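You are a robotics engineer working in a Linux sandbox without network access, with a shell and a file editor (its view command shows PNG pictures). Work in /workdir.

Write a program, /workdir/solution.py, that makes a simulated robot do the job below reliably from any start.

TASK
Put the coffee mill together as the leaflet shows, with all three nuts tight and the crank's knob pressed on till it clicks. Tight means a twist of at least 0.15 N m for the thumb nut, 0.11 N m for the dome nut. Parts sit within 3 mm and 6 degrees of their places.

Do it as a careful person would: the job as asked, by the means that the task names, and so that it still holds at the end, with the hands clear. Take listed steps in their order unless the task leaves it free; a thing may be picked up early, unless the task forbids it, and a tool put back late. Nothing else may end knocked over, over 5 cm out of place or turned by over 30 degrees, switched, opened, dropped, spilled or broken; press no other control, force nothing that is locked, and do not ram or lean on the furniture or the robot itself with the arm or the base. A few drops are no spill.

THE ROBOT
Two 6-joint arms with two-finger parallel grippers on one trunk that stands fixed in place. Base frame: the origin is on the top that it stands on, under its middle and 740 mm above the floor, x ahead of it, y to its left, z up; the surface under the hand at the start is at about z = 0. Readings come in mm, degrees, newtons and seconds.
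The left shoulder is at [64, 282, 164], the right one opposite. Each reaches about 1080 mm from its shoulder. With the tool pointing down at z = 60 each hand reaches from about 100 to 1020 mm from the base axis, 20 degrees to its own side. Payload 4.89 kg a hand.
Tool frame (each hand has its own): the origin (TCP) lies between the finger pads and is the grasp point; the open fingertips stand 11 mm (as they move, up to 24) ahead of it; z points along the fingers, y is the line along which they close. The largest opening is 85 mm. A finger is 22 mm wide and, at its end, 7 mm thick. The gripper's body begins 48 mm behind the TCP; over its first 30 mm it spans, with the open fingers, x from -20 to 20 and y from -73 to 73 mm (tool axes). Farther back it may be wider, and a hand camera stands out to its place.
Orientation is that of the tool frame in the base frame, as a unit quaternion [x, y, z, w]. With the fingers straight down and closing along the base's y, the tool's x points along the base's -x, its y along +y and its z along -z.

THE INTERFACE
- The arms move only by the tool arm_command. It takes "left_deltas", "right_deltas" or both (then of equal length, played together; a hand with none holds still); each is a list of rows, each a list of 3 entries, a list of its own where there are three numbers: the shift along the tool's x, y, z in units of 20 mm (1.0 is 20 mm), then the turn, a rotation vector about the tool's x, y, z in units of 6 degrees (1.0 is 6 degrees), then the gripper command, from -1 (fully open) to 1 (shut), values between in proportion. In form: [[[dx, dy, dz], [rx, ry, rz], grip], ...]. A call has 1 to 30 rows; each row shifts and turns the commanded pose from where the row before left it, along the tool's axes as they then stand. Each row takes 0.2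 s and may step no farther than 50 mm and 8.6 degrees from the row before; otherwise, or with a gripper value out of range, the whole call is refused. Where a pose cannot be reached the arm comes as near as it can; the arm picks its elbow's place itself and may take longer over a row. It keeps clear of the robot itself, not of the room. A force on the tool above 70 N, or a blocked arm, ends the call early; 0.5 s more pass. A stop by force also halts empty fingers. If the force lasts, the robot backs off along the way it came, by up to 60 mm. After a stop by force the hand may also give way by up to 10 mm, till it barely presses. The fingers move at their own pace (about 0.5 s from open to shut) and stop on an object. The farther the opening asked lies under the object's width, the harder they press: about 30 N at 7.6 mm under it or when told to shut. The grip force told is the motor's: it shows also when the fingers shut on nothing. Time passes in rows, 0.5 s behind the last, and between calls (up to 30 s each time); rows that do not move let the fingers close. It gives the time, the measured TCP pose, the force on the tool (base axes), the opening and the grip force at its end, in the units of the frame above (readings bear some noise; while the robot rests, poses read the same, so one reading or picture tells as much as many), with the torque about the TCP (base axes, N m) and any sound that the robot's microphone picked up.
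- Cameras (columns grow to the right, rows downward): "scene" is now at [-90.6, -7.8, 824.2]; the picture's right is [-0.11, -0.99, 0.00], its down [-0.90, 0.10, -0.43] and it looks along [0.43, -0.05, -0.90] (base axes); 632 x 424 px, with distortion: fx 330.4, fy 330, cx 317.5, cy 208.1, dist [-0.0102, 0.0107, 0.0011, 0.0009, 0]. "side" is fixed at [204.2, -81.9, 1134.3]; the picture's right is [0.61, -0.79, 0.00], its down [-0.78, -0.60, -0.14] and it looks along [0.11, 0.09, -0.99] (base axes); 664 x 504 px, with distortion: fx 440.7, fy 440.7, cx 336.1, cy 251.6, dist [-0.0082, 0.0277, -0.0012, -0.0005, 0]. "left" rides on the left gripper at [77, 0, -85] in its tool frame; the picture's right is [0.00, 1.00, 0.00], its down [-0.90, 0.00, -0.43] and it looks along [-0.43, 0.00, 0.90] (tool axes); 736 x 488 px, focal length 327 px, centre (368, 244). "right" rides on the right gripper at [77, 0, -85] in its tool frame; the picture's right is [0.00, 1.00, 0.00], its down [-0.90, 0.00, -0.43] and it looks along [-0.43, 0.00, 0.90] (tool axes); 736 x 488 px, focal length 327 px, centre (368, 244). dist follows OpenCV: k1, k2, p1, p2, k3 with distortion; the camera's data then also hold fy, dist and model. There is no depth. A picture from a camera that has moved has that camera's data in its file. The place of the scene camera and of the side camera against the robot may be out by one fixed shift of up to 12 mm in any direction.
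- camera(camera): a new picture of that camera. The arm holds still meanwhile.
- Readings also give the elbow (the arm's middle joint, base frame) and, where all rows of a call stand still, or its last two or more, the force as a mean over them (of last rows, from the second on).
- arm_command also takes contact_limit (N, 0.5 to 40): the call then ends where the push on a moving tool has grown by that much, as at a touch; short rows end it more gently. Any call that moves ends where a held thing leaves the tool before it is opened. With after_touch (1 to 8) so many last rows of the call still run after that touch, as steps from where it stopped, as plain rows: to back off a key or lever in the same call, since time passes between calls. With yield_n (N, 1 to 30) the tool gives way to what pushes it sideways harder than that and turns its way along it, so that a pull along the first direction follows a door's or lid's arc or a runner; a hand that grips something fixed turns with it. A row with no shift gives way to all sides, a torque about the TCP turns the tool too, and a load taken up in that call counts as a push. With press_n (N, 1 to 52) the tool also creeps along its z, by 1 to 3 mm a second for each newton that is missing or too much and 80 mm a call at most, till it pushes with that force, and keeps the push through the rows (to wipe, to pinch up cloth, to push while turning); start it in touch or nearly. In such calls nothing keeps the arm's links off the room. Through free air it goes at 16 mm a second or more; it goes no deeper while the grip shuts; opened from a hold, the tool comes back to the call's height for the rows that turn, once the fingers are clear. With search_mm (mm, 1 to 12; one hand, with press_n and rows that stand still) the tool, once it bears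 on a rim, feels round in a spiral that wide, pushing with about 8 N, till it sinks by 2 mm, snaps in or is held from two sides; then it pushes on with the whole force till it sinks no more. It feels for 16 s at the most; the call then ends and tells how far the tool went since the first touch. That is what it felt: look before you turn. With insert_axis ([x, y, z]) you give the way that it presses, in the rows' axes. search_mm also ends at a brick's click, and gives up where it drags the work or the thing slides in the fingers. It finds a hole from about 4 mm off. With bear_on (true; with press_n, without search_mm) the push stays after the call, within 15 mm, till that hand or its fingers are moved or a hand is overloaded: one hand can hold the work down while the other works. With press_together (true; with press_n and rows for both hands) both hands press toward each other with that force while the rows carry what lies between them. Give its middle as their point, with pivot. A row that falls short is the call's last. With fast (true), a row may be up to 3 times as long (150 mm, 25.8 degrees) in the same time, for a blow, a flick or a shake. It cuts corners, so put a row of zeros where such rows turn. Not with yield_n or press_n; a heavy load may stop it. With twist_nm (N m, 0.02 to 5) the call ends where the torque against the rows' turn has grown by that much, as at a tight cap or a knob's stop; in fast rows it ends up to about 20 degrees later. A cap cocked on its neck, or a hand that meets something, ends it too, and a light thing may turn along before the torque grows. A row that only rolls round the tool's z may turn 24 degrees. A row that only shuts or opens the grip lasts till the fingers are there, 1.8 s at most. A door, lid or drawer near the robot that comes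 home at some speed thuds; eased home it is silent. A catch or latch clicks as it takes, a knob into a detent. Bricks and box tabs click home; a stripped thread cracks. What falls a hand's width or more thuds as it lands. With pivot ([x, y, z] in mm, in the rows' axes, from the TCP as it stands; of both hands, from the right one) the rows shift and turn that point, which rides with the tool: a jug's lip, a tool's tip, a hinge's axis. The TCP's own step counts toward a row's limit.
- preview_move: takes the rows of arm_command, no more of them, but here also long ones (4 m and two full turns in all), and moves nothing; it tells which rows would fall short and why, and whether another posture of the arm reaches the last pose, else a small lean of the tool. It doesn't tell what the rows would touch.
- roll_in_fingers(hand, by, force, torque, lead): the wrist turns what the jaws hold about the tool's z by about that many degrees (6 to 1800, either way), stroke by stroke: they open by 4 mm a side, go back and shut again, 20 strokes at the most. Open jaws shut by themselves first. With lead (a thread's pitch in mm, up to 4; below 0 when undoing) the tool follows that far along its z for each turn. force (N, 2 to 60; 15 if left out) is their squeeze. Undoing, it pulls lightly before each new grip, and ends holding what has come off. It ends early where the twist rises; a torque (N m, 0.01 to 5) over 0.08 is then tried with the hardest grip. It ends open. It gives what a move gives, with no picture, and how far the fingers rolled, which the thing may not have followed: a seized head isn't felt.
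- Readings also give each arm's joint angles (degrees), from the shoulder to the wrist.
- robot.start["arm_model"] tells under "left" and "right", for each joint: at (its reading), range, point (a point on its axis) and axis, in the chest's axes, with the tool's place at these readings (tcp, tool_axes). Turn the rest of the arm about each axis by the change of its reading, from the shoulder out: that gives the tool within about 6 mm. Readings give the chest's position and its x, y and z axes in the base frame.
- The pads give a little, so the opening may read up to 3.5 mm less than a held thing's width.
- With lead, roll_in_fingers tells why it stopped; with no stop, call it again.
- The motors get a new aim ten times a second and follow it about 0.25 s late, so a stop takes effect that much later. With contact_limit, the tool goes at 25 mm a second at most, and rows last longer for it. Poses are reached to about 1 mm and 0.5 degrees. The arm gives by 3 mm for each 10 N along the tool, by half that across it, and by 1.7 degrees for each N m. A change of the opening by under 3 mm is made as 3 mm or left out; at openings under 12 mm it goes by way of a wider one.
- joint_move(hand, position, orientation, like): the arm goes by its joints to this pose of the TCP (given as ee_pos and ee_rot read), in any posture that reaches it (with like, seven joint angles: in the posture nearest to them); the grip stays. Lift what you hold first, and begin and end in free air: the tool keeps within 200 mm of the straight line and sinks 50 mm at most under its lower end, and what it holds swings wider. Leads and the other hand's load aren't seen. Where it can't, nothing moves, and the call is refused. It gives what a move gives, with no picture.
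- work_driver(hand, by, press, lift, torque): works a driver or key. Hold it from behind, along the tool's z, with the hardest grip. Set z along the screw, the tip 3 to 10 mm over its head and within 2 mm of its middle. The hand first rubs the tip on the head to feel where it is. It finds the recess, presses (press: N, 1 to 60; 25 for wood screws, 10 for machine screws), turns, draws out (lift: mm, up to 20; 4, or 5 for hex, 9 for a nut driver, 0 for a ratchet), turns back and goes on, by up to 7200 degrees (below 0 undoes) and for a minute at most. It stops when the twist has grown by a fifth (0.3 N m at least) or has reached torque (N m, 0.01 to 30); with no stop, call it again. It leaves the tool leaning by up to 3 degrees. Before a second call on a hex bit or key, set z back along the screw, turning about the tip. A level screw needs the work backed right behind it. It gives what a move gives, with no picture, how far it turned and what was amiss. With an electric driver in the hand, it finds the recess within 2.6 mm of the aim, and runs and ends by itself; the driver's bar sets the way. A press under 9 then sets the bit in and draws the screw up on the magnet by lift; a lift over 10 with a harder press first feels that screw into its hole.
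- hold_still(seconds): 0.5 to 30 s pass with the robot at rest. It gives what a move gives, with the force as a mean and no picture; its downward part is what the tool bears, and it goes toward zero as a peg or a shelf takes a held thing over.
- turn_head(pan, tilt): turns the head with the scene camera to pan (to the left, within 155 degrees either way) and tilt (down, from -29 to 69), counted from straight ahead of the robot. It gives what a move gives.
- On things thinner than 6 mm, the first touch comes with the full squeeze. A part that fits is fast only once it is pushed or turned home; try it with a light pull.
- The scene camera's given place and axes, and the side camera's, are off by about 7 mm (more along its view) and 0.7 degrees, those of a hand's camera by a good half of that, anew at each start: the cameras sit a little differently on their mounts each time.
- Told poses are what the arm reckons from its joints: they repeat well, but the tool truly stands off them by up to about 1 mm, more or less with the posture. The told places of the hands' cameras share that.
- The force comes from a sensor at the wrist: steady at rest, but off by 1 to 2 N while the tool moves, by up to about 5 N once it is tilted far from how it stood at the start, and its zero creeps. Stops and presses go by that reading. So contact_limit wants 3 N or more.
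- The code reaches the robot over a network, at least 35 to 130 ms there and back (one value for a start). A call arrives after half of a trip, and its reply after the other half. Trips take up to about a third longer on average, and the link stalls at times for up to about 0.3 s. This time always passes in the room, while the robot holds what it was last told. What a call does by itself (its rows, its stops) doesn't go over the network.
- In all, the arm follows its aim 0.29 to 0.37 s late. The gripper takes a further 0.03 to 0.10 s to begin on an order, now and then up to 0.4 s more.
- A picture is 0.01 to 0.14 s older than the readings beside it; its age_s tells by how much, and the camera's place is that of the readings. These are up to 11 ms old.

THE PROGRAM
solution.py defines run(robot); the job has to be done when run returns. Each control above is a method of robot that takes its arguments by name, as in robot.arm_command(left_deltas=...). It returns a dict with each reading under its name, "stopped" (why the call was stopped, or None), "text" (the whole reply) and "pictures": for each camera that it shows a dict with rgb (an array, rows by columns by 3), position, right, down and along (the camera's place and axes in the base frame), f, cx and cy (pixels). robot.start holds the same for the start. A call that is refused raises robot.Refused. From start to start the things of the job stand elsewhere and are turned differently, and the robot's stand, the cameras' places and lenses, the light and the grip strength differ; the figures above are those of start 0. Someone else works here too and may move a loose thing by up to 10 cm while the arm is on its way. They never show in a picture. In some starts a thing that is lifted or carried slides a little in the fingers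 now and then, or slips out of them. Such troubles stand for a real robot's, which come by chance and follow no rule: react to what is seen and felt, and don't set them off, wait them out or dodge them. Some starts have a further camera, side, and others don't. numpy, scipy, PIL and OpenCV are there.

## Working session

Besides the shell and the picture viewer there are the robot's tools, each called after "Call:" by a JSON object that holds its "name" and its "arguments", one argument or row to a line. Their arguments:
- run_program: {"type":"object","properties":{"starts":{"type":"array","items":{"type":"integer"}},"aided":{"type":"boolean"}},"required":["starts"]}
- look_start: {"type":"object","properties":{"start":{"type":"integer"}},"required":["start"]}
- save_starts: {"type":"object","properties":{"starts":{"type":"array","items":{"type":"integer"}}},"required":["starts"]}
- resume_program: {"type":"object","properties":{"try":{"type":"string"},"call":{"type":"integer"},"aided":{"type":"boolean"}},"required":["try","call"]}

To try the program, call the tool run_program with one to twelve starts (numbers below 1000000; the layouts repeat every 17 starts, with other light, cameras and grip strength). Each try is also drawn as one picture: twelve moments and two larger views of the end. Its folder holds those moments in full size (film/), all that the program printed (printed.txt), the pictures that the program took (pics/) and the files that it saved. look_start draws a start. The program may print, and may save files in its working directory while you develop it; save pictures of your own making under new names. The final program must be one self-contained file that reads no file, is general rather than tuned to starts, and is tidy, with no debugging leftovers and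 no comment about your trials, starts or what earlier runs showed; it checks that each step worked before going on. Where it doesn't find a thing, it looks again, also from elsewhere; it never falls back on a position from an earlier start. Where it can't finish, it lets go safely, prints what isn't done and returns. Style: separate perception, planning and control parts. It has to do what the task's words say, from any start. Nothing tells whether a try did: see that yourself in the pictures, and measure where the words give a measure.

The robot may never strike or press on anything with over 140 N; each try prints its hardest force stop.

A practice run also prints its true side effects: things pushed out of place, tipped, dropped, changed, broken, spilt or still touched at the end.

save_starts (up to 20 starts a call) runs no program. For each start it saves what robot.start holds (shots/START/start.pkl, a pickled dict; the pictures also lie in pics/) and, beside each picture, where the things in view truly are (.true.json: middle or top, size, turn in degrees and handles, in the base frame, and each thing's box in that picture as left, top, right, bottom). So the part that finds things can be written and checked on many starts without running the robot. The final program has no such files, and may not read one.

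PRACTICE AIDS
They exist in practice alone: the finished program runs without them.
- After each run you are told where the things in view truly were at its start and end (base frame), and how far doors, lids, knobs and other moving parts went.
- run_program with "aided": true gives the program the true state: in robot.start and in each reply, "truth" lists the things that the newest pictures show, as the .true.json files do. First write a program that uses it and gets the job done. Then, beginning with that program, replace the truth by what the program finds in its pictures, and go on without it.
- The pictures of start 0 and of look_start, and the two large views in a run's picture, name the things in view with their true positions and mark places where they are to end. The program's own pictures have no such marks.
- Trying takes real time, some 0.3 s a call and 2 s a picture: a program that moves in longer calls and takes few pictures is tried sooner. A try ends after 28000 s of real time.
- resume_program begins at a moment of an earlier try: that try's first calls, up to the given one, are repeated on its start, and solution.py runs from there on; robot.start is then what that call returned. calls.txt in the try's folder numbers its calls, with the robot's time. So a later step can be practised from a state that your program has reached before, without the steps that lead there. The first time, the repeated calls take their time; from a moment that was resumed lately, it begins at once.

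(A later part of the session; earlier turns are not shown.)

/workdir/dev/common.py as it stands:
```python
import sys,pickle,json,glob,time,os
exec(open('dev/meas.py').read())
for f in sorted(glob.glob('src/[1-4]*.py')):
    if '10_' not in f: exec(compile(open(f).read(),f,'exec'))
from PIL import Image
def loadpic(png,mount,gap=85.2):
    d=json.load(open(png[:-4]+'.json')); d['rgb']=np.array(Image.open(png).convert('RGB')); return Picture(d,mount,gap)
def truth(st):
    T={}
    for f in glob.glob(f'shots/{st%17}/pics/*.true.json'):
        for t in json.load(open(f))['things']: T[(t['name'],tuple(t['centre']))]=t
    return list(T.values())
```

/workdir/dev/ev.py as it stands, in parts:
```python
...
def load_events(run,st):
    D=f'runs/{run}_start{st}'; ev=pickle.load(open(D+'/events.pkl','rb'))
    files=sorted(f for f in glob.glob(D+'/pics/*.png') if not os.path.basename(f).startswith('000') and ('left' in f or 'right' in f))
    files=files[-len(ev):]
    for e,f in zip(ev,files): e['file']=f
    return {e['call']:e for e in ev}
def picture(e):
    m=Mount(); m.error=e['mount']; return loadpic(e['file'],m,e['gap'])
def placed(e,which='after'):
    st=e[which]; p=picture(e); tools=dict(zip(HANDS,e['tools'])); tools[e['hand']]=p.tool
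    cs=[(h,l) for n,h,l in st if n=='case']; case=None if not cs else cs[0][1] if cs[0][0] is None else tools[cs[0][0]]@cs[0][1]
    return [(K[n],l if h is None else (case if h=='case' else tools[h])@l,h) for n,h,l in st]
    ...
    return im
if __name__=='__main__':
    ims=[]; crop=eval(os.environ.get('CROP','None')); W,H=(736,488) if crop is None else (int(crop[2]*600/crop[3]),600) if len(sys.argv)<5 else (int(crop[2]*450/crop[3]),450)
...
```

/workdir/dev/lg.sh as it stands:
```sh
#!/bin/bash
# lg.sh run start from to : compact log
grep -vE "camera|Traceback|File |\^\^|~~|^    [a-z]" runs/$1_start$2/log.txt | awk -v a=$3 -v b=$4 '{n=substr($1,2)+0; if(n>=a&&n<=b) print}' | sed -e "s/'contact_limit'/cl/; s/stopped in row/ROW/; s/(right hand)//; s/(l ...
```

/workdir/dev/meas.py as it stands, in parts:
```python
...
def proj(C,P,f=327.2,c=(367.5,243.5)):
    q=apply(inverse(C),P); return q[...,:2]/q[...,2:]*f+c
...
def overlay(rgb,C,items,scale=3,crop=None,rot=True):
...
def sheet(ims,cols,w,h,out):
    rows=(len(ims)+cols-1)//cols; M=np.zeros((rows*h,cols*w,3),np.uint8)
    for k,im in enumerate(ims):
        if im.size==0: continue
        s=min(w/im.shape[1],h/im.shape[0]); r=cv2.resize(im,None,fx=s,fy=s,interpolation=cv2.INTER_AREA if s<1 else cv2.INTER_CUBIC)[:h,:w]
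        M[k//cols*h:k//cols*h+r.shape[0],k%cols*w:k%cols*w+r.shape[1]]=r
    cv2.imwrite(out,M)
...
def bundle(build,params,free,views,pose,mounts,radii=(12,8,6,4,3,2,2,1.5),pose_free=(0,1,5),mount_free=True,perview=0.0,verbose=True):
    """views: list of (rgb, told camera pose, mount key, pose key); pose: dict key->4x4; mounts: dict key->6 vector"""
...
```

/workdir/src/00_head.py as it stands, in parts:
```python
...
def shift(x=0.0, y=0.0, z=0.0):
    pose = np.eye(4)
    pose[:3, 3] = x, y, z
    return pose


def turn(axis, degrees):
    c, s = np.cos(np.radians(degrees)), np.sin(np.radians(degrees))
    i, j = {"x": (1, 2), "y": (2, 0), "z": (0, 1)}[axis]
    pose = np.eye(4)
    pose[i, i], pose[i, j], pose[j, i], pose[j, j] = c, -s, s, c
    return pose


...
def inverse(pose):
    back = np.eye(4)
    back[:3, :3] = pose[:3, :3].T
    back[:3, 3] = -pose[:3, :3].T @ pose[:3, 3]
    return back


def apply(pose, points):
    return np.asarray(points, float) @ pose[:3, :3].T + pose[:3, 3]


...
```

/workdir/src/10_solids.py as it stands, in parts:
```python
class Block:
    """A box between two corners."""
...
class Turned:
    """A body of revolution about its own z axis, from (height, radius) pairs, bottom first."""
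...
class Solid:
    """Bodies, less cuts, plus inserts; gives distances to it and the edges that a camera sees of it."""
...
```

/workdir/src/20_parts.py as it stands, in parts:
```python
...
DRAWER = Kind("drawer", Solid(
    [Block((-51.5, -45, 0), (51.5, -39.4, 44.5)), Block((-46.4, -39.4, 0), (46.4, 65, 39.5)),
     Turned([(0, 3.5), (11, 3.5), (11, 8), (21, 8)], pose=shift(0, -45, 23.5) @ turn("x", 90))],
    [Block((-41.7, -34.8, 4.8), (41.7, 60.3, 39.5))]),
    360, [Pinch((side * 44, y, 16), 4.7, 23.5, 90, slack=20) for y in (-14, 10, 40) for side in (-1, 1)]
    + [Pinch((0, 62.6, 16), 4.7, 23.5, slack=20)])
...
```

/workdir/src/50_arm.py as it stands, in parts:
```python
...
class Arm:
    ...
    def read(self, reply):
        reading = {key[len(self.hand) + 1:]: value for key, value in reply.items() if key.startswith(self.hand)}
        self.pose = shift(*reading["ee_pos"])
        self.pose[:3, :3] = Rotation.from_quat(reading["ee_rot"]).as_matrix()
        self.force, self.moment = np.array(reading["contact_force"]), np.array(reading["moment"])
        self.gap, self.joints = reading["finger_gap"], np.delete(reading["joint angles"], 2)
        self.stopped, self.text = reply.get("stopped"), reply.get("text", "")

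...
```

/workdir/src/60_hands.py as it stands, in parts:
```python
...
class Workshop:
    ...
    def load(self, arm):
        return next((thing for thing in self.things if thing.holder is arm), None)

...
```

View /workdir/v/e.png

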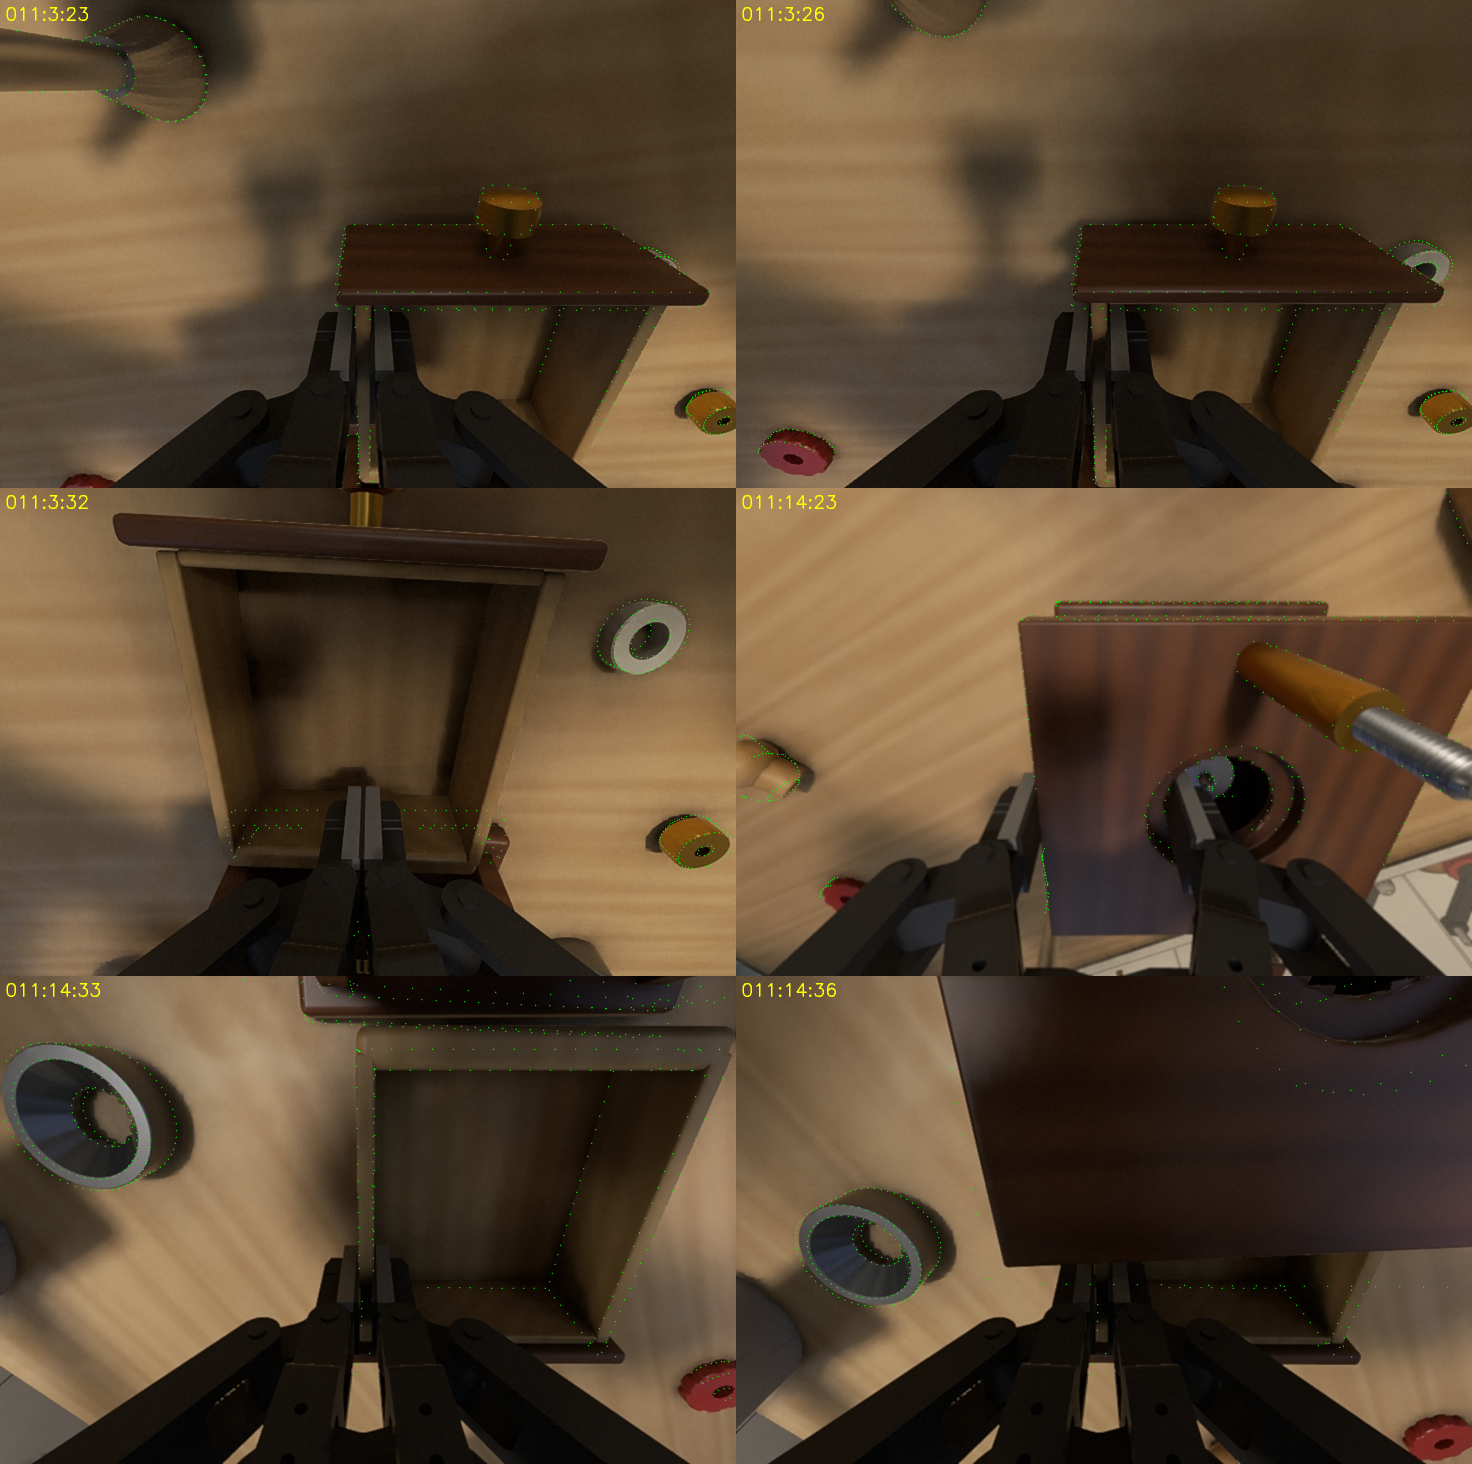

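```bash
cd /workdir; python3 dev/ev.py 011:3:50 011:3:54 011:3:56 011:3:63; tail -3 runs/011_start3/calls.txt | cut -c1-300; dev/lg.sh 011 1 56 99 300;  dev/lg.sh 011 5 24 99 200; grep -c . runs/011_start1/calls.txt
```

```text
63 130.2 s camera
64 131.6 s arm_command
65 135.1 s arm_command
[56 125s] r 1  pos (346.9 -58.5 160.9) F (0.2 0.0 -0.2) M (-0.01 0.01 0.00) gap 34.1
[57 126s] r 2  pos (347.3 -58.9 218.4) F (0.1 0.1 -0.1) M (-0.03 0.01 0.00) gap 34.1
[58 126s]     spot case True change (0.10 0.48 0.02 -0.00 0.00 -0.02) at (344.1 -59.2 -0.6) sup 0.69
[58 126s] CHECKPOINT shaft
[58 126s] TAKE ring burr right cost 2.3 lean 21 touch 7.2 yaw 134>90 from (150 50 0) to (344 -59 79) cpu 15
[59 128s] r 1  pos (347.4 -58.9 218.1) F (0.5 0.1 -0.2) M (-0.02 0.06 0.01) gap 34.1
[60 130s] r 9  pos (159.6 41.0 65.5) F (-0.8 -0.5 0.2) M (0.06 -0.11 -0.04) gap 71.9
[24 58s] r 6 {cl: 4.0} pos (378.5 200.1 27.4) F (-0.8 -0.7 1.9) M (0.01 -0.02 0.02) gap 24.0
[25 59s] r 1  pos (378.5 200.1 26.3) F (-0.1 -0.3 0.8) M (0.04 -0.01 0.01) gap 42.0
[25 59s] TAKE case right cost 2.0 lean 0 touch 14.0 yaw -123>45 from (345 -8 -2) to (360 0 0) cpu 12
[26 61s] r 4  pos (378.3 199.9 186.6) F (-0.5 -0.2 0.2) M (0.02 -0.06 -0.04) gap 42.0
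[27 66s] r 21  pos (379.8 -29.7 171.5) F (0.4 0.0 0.9) M (-0.03 0.05 0.00) gap 66.0
[28 66s]     spot case True change (0.11 0.43 0.06 -0.00 0.00 0.09) at (345.2 -7.3 -2.2) sup 0.81
[29 71s] r 17 {cl: 8.0} pos (379.9 -28.7 91.5) F (-0.2 0.3 0.9) M (-0.05 -0.04 -0.01) gap 66.0
[30 73s] r 1  pos (380.2 -29.0 91.6) F (0.0 0.3 0.5) M (-0.12 -0.20 0.01) gap 47.5
[31 80s] r 27  pos (330.8 30.0 119.6) F (-0.2 -0.1 -7.4) M (0.22 0.19 0.00) gap 48.0
[32 80s]     gauge case None change (0.25 0.59 -0.42 -0.33 -0.04 0.09) at (359.2 0.7 25.9) sup 0.48
[33 82s] r 6 {cl: 4.0} pos (330.6 30.5 99.4) F (-0.4 0.1 -7.4) M (0.23 0.16 -0.02) gap 48.0 | ROW 6 : touch
[34 83s] r 1  pos (330.8 29.7 99.7) F (-0.2 0.4 0.4) M (-0.07 -0.02 -0.03) gap 65.6
60
```

View /workdir/v/e.png

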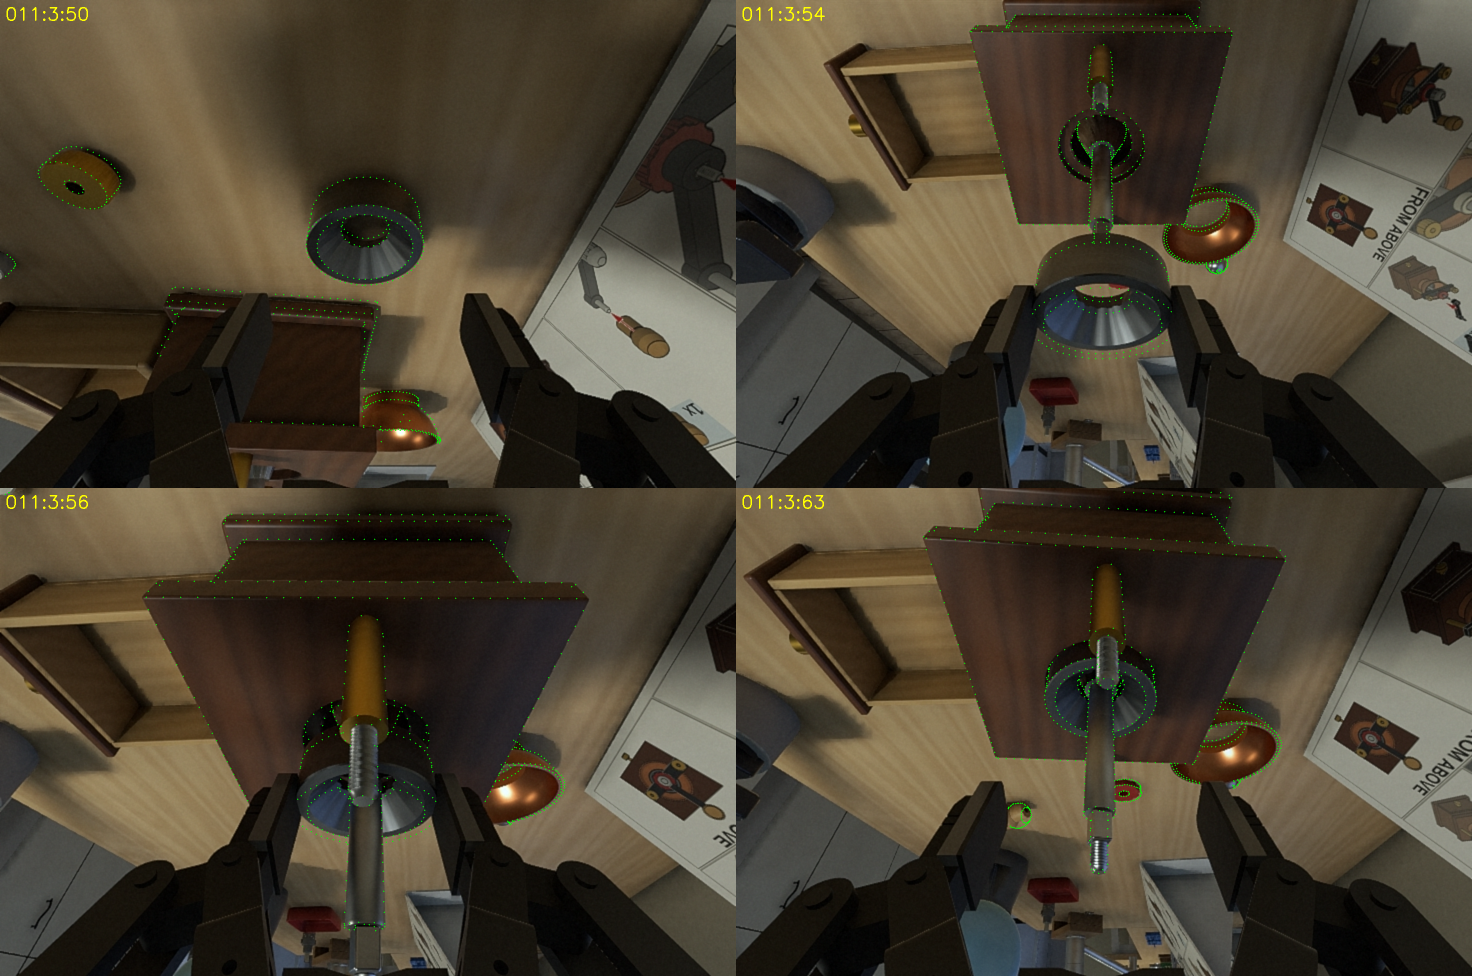

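```bash
cd /workdir; dev/lg.sh 011 5 16 23 200; dev/lg.sh 011 1 19 45 170; python3 dev/ev.py 011:5:32 011:5:23 011:1:23 011:1:34
```

```text
[16 40s]     spot case True change (-0.56 0.23 -1.32 -0.00 0.00 0.15) at (345.3 -7.3 -2.1) sup 0.77
[16 40s] CHECKPOINT cal
[16 40s] TAKE thumb nut right cost 2.2 lean 0 touch 11.0 yaw 27>30 from (472 49 0) to (380 200 0) cpu 12
[17 46s] r 1  pos (346.1 -7.2 210.1) F (0.1 -0.5 0.6) M (0.07 0.03 -0.02) gap 85.1
[18 49s] r 10  pos (472.2 49.9 66.9) F (0.1 0.0 0.8) M (0.01 0.01 0.00) gap 42.0
[19 49s]     spot thumb nut True change (-1.95 -0.42 0.01 -0.00 -0.00 -0.00) at (470.0 48.6 0.0) sup 0.73
[20 52s] r 9 {cl: 8.0} pos (470.2 48.9 27.2) F (0.1 -0.2 1.0) M (0.04 0.00 0.00) gap 42.0
[21 53s] r 1  pos (470.1 48.9 27.2) F (-0.1 -0.2 1.0) M (0.03 0.00 0.00) gap 24.0
[22 56s] r 9  pos (379.5 200.7 52.3) F (0.0 -0.1 0.4) M (0.00 0.03 0.00) gap 24.0
[23 56s]     gauge thumb nut None change (-0.52 -0.02 2.06 -0.05 2.28 0.00) at (379.9 200.7 22.9) sup 0.69
[19 48s]     spot case True change (0.21 -0.37 -0.47 0.00 0.00 -0.03) at (333.5 -72.2 -0.9) sup 0.83
[20 53s] r 18 {cl: 8.0} pos (292.6 -67.1 93.2) F (-0.5 0.3 0.0) M (-0.04 -0.09 0.01) gap 65.1
[21 55s] r 1  pos (292.5 -67.2 93.1) F (-0.1 0.3 0.2) M (-0.01 -0.31 -0.07) gap 47.7
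[22 57s] r 5  pos (298.5 -60.0 119.7) F (0.4 0.3 -8.1) M (-0.05 0.41 0.01) gap 47.7
[23 57s]     gauge case None change (-0.27 1.14 -0.08 -0.18 -0.09 0.18) at (340.9 -60.7 26.2) sup 0.76
[24 59s] r 6 {cl: 4.0} pos (297.4 -60.5 93.2) F (-0.6 -0.9 -5.1) M (0.02 0.16 -0.08) gap 47.7 | ROW 6 : touch
[25 60s] r 1  pos (297.4 -60.4 93.2) F (-0.3 -0.1 0.0) M (0.00 -0.05 0.00) gap 65.1
[25 60s] CHECKPOINT case
[25 60s] TAKE drawer right cost 1.7 lean 0 touch 23.5 yaw -3>180 from (374 89 0) to (202 -60 13) cpu 13
[26 62s] r 2  pos (298.3 -61.3 188.9) F (0.5 0.3 -0.2) M (-0.07 0.07 -0.01) gap 65.1
[27 65s] r 15  pos (390.6 132.5 89.9) F (0.2 0.3 -0.1) M (-0.06 0.01 0.02) gap 25.1
[28 65s]     spot drawer True change (0.10 0.42 0.29 -0.00 0.00 0.06) at (374.1 89.4 0.3) sup 0.75
[29 68s] r 11 {cl: 8.0} pos (390.4 132.7 42.1) F (-0.1 0.7 0.7) M (-0.12 -0.01 0.01) gap 25.1
[30 70s] r 1  pos (390.3 132.7 42.0) F (-0.4 0.5 1.0) M (-0.19 -0.01 0.00) gap 4.7
[31 76s] r 30  pos (182.8 -104.9 201.6) F (0.2 0.1 -0.3) M (-0.05 0.04 0.02) gap 4.7
[32 78s] r 3  pos (182.4 -104.7 61.0) F (0.5 0.1 -0.9) M (-0.06 0.08 0.02) gap 4.7
[33 78s]     gauge drawer None change (-0.31 0.25 0.35 -0.42 -0.07 -0.12) at (196.1 -60.9 19.7) sup 0.63
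[33 78s]     spot case True change (1.47 0.42 1.00 0.00 -0.00 -0.07) at (341.5 -59.6 1.0) sup 0.72
[34 80s] r 16 {cl: 4.0} pos (195.1 -104.2 56.1) F (-0.2 0.3 -0.7) M (-0.08 -0.03 0.01) gap 4.7 | ROW 4 : touch
[35 81s] r 2 {cl: 3.0} pos (195.0 -103.9 50.6) F (0.2 0.3 -1.2) M (-0.10 0.02 0.02) gap 4.7
[37 82s] r 1  pos (194.9 -104.0 50.5) F (-0.1 0.3 -0.3) M (-0.05 -0.03 0.01) gap 24.8
[38 83s] r 2  pos (195.5 -104.1 110.5) F (-0.3 0.7 -0.1) M (-0.11 -0.03 0.01) gap 24.8
[39 85s] r 4  pos (189.9 -59.4 51.2) F (0.3 0.4 0.2) M (-0.07 0.03 -0.01) gap 0.0
[41 88s] r 13 {cl: 6.0} pos (252.1 -59.0 51.0) F (0.2 0.9 0.2) M (-0.16 0.02 0.01) gap 0.0
[43 90s] r 2  pos (207.1 -58.7 76.4) F (-0.3 0.4 0.2) M (-0.06 -0.05 -0.01) gap 0.0
[44 90s]     spot case True change (2.94 0.66 -0.29 -0.00 -0.00 0.14) at (344.4 -58.9 0.7) sup 0.61
[44 90s] CHECKPOINT drawer
[44 90s] TAKE burr shaft right cost 0.7 lean 0.0 touch 24.0 yaw 91>105 from (329 -273 0) to (344 -59 63) cpu 14
[45 91s] r 2  pos (207.1 -59.0 136.5) F (-0.1 1.0 -0.3) M (-0.14 -0.02 0.00) gap 0.0Traceback (most recent call last):
  File "/workdir/dev/ev.py", line 27, in <module>
    run,st,c=a.split(':')[:3]; e=load_events(run,st)[int(c)]; p=picture(e)
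                                 ~~~~~~~~~~~~~~~~~~~^^^^^^^^
KeyError: 34
```

View /workdir/v/e.png

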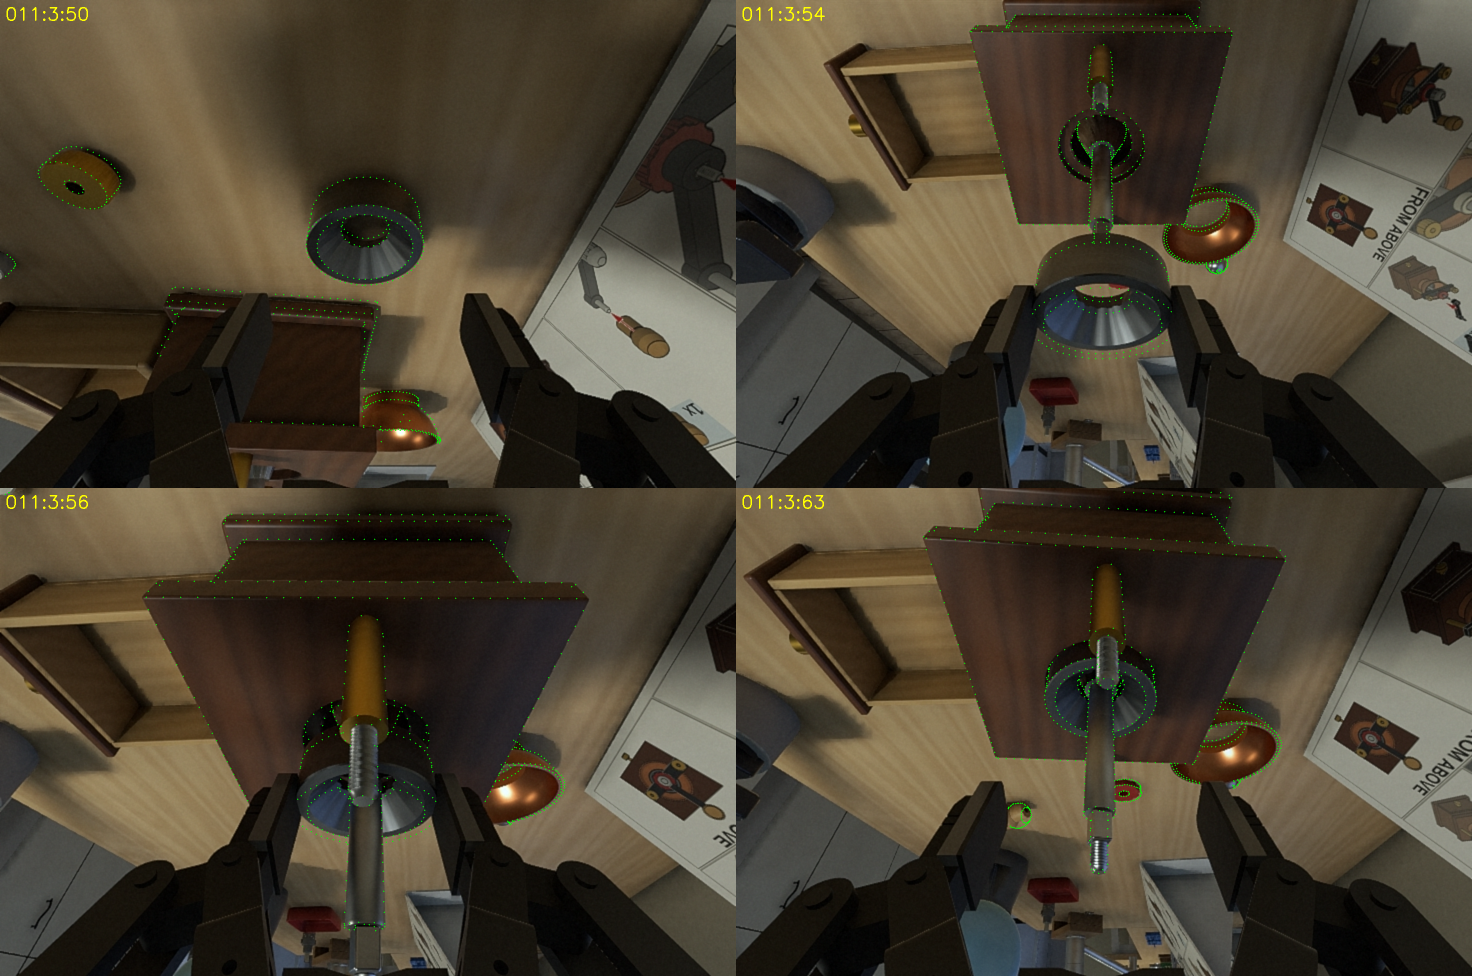

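```bash
cd /workdir; python3 dev/ev.py 011:5:32 011:5:23 011:1:33 011:1:36
```

```text
(no output)
```

View /workdir/v/e.png

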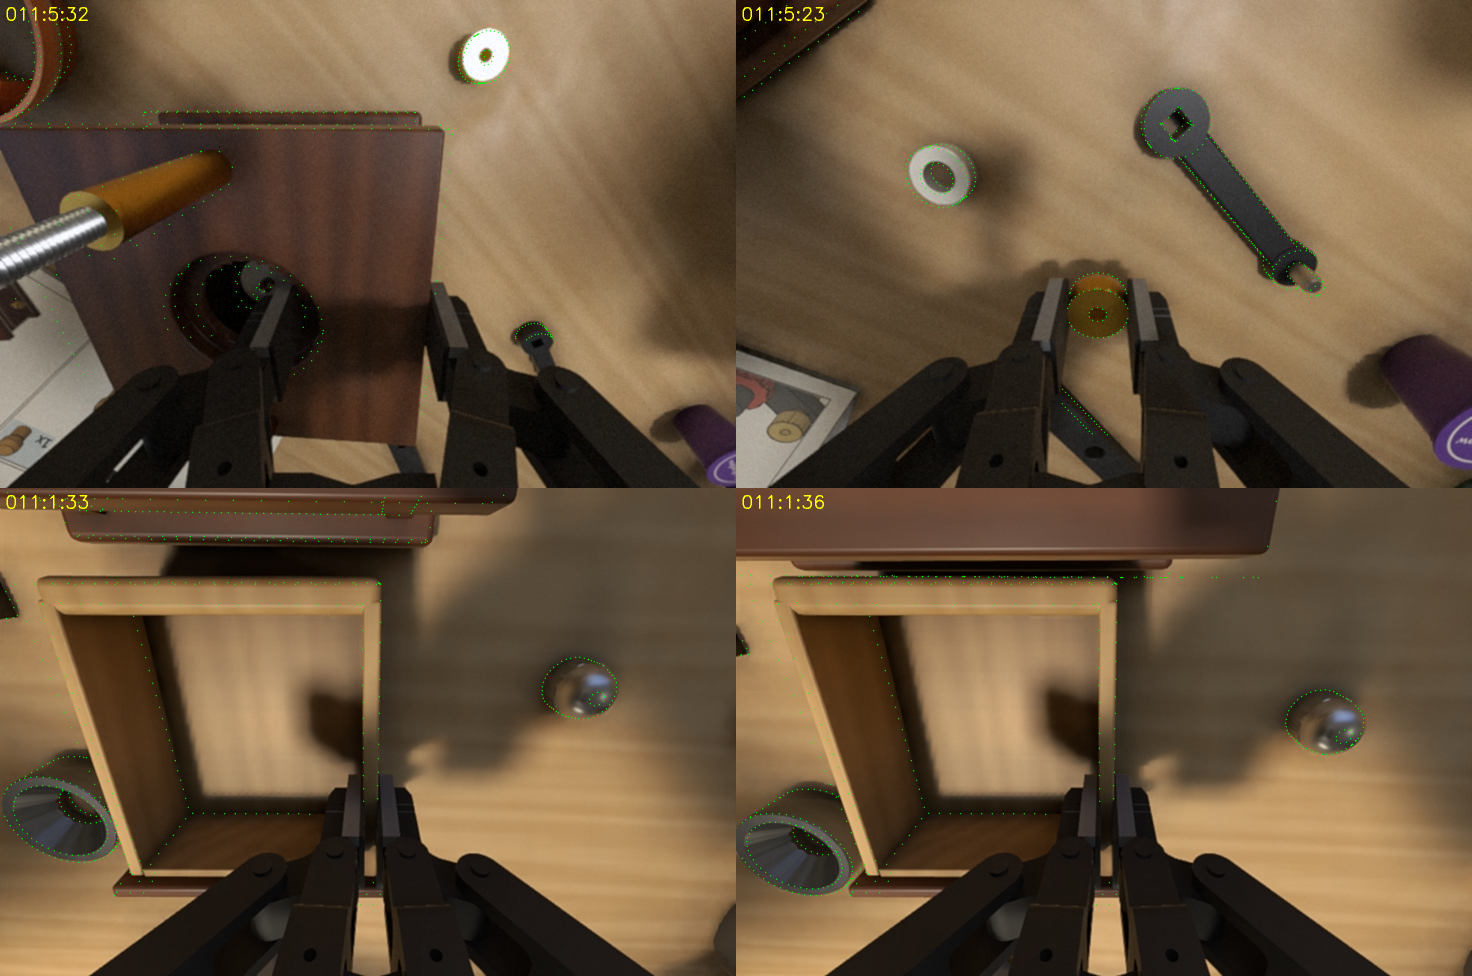

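```bash
cd /workdir; cat dev/m_case.py; cat > /tmp/t2.py <<'E'
exec(open('dev/common.py').read())
sh=pickle.load(open('runs/007_start7/shots.pkl','rb')); c=pickle.load(open('v/case7.pkl','rb')); print(type(sh),len(sh),[type(x) for x in sh[0]] if not isinstance(sh[0],dict) else sh[0].keys()); print([type(x) for x in c])
E
python3 /tmp/t2.py
```

```text
exec(open('dev/meas.py').read())
S=pickle.load(open('runs/007_start7/shots.pkl','rb'))[:9]
def case(H,a,t,b,tb,w,px,pr,ph,sr,rh,dh,r2,ow,oh,zb,rb,pinr,pinh,sh):
    return Solid([Block((-a,-a,H-t),(a,a,H)),Block((-b,-b,0),(b,b,tb)),Block((-w,-w,tb),(w,w,H-t))]+[Turned([(H,pr),(ph,pr),(ph,sr),(sh-1,sr),(sh,sr-1)],x,smooth=(3,)) for x in (-px,px)],
      [Turned([(40,r2),(H-dh,r2),(H-dh,rh),(H,rh)]),Block((-ow,-w,tb),(ow,50,oh))],[Turned([(zb-2,rb),(zb,rb),(zb,pinr),(pinh-2,pinr),(pinh,1)])])
p=dict(H=86.,a=66.,t=10.,b=66.,tb=9.,w=58.,px=55.,pr=5.,ph=130.,sr=3.,rh=28.,dh=6.,r2=21.,ow=47.,oh=52.,zb=58.,rb=13.,pinr=2.5,pinh=66.,sh=148.)
views=[(s['pic']['rgb'],campose(s['pic']),'r','c') for s in S]
p,P,M,cams=bundle(case,p,['H','px'],views,{'c':flat_pose(259,-37,-81)},{'r':np.zeros(6)},radii=(14,10,8,6,4))
p,P,M,cams=bundle(case,p,list(p),views,P,M,radii=(6,5,4,3,3,2))
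p,P,M,cams=bundle(case,p,[k for k in p if k!='a'],views,P,M,radii=(3,2,2,1.5,1.5),perview=0.5)
sheet([overlay(S[i]['pic']['rgb'],cams[i],[(case(**p),P['c'])],3,40) for i in (8,5,6,7)],2,900,750,'v/a.png')
pickle.dump((p,P,M,cams),open('v/case7.pkl','wb'))
<class 'list'> 15 dict_keys(['tag', 'pic', 'tool', 'gap', 'hand'])
[<class 'dict'>, <class 'dict'>, <class 'dict'>, <class 'list'>]
```

```bash
cd /workdir; cat > /tmp/t2.py <<'E'
exec(open('dev/common.py').read())
S=pickle.load(open('runs/007_start7/shots.pkl','rb')); p,P,M,cams=pickle.load(open('v/case7.pkl','rb')); print({k:round(float(v),1) for k,v in p.items()})
P=P['c']; out=[]
for i in range(9):
    e=apply(inverse(P),cams[i][:3,3]); print(i,S[i]['tag'],e.round(0))
    if e[1]<-110:
        xs,zs=np.meshgrid(np.arange(-70,70,0.2),np.arange(90,-5,-0.2)); uv=proj(cams[i],apply(P,np.dstack([xs,np.full(xs.shape,-58.),zs]))).astype(np.float32)
        im=cv2.remap(S[i]['pic']['rgb'],uv[...,0],uv[...,1],cv2.INTER_CUBIC)[...,::-1]; im=(255*(im/255.)**0.5).astype(np.uint8).copy()
        for z in (10,50,55,60): cv2.line(im,(0,int((90-z)*5)),(120,int((90-z)*5)),(0,255,0),1)
        for x in (-48,48): cv2.line(im,(int((x+70)*5),400),(int((x+70)*5),440),(0,255,0),1)
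        out.append(im)
sheet(out,2,700,475,'v/a.png')
E
python3 /tmp/t2.py
```

```text
{'H': 86.3, 'a': 65.8, 't': 11.3, 'b': 65.2, 'tb': 7.3, 'w': 57.8, 'px': 55.0, 'pr': 5.4, 'ph': 130.0, 'sr': 2.9, 'rh': 27.7, 'dh': 6.8, 'r2': 19.8, 'ow': 48.1, 'oh': 55.8, 'zb': 63.6, 'rb': 12.1, 'pinr': 2.9, 'pinh': 67.2, 'sh': 147.8}
0 case [-78.  29. 255.]
1 case [-50. -16. 267.]
2 case [ -2.  -3. 274.]
3 case [ 41. -34. 267.]
4 case [ 74.  43. 255.]
5 case [164. -27. 196.]
6 case [  79. -133.  210.]
7 front [  91. -186.  140.]
8 hole [ -2.  -5. 219.]
```

View /workdir/v/a.png

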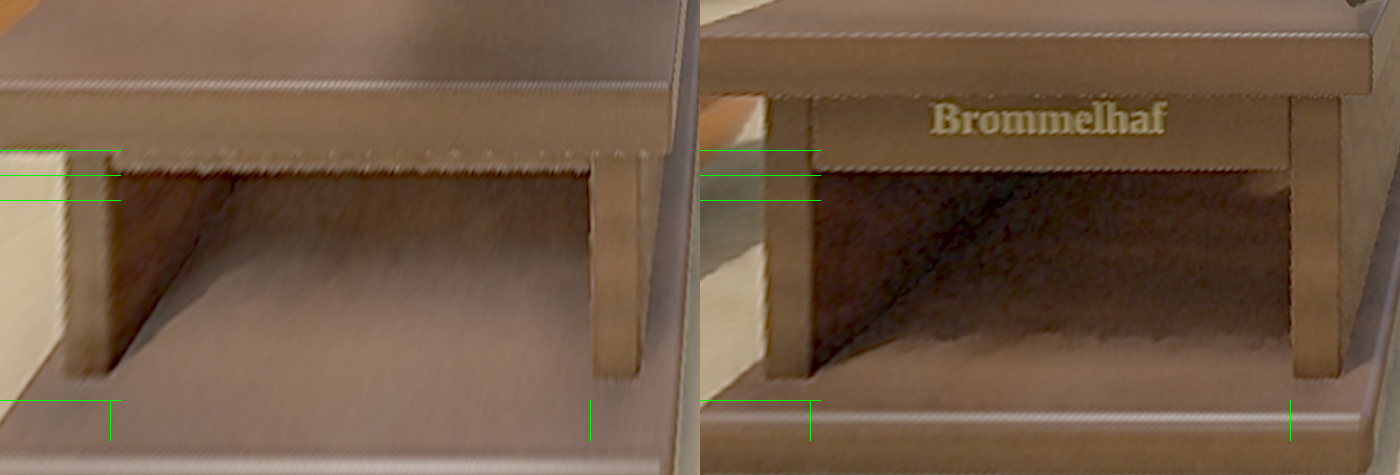

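```bash
cd /workdir; sed -i 's/tb=9\.,/tb=15.,/; s/oh=52\./oh=56./; s/ow=47\./ow=48./; s/zb=58\./zb=63./; s/b=66\.,tb/b=65.,tb/; s/t=10\.,/t=11.,/; s/r2=21\./r2=20./' dev/m_case.py; python3 dev/m_case.py 2>&1 | grep -v "^ *\[" | tail -4
cat > /tmp/t3.py <<'E'
import sys; sys.argv=['x']
exec(open('dev/ev.py').read().replace("if __name__=='__main__':","if 0:"))
def drawer(fw,y0,y1,fh,w,yb,h,ti,tf,tb,zf,kz,k1,k2,kr):
    return Solid([Block((-fw,y0,0),(fw,y1,fh)),Block((-w,y1,0),(w,yb,h)),Turned([(0,3.5),(k1,3.5),(k1,kr),(k2,kr)],pose=shift(0,y0,kz)@turn('x',90))],[Block((-w+ti,y1+tf,zf),(w-ti,yb-tb,h))])
p=dict(fw=51.5,y0=-45,y1=-39.4,fh=44.5,w=46.4,yb=65,h=39.5,ti=4.7,tf=4.6,tb=9.5,zf=4.8,kz=23.5,k1=11,k2=21,kr=8)
views=[];P={};M={}
for st,calls in ((1,(4,6,8,12,14,16,28,33)),(3,(4,6,8,12,14,16,19,23)),(14,(4,6,8,12,14,16,29,33))):
    E=load_events('011',st); ks=sorted(E)
    for c in ks[:6]+list(calls[-2:]):
        e=E[c]; pic=picture(e); last=[x for x in E.values() if x['hand']==e['hand']][-1]; pic.mount.error=last['mount']
        held=c==calls[-1]; key=(st,held)
        if held or c==calls[-2]: P[key]=[q for k,q,h in placed(e) if k is DRAWER][0]
        views.append((pic.rgb,pic.pose,(st,e['hand']),key)); M[(st,e['hand'])]=np.zeros(6)
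p,P,M,cams=bundle(drawer,p,[k for k in p if k!='y0'],views,P,M,radii=(6,4,3,3,2,2),pose_free=(0,1,2,5),mount_free=False,perview=0.5,verbose=False)
print({k:round(float(v),1) for k,v in p.items()},{k:v[2,3].round(1) for k,v in P.items()})
sheet([overlay(views[i][0],cams[i],[(drawer(**p),P[views[i][3]])],2,30) for i in (6,7,14,15,23,1)],3,600,450,'v/a.png')
E
python3 /tmp/t3.py
```

```text
{'H': 86.59, 't': 11.42, 'b': 65.0, 'tb': 15.03, 'w': 57.76, 'px': 54.92, 'pr': 5.42, 'ph': 130.17, 'sr': 2.95, 'rh': 27.69, 'dh': 6.79, 'r2': 19.8, 'ow': 47.92, 'oh': 56.0, 'zb': 63.18, 'rb': 12.12, 'pinr': 2.86, 'pinh': 67.4, 'sh': 147.96}
mounts {'r': [1.96, -3.37, 1.57, -0.09, 0.56, 0.36]}
poses {'c': ([257.91, -36.92, 0.0], np.float64(-81.32))}
med res [0.16, 0.12, 0.12, 0.15, 0.3, 0.17, 0.17, 0.15, 0.14]
{'fw': 51.4, 'y0': -45.0, 'y1': -40.0, 'fh': 43.5, 'w': 46.8, 'yb': 64.2, 'h': 38.2, 'ti': 4.7, 'tf': 3.6, 'tb': 9.2, 'zf': 3.3, 'kz': 23.0, 'k1': 10.7, 'k2': 19.7, 'kr': 8.9} {(1, False): np.float64(1.2), (1, True): np.float64(18.5), (3, False): np.float64(0.1), (3, True): np.float64(15.8), (14, False): np.float64(1.2), (14, True): np.float64(16.9)}
```

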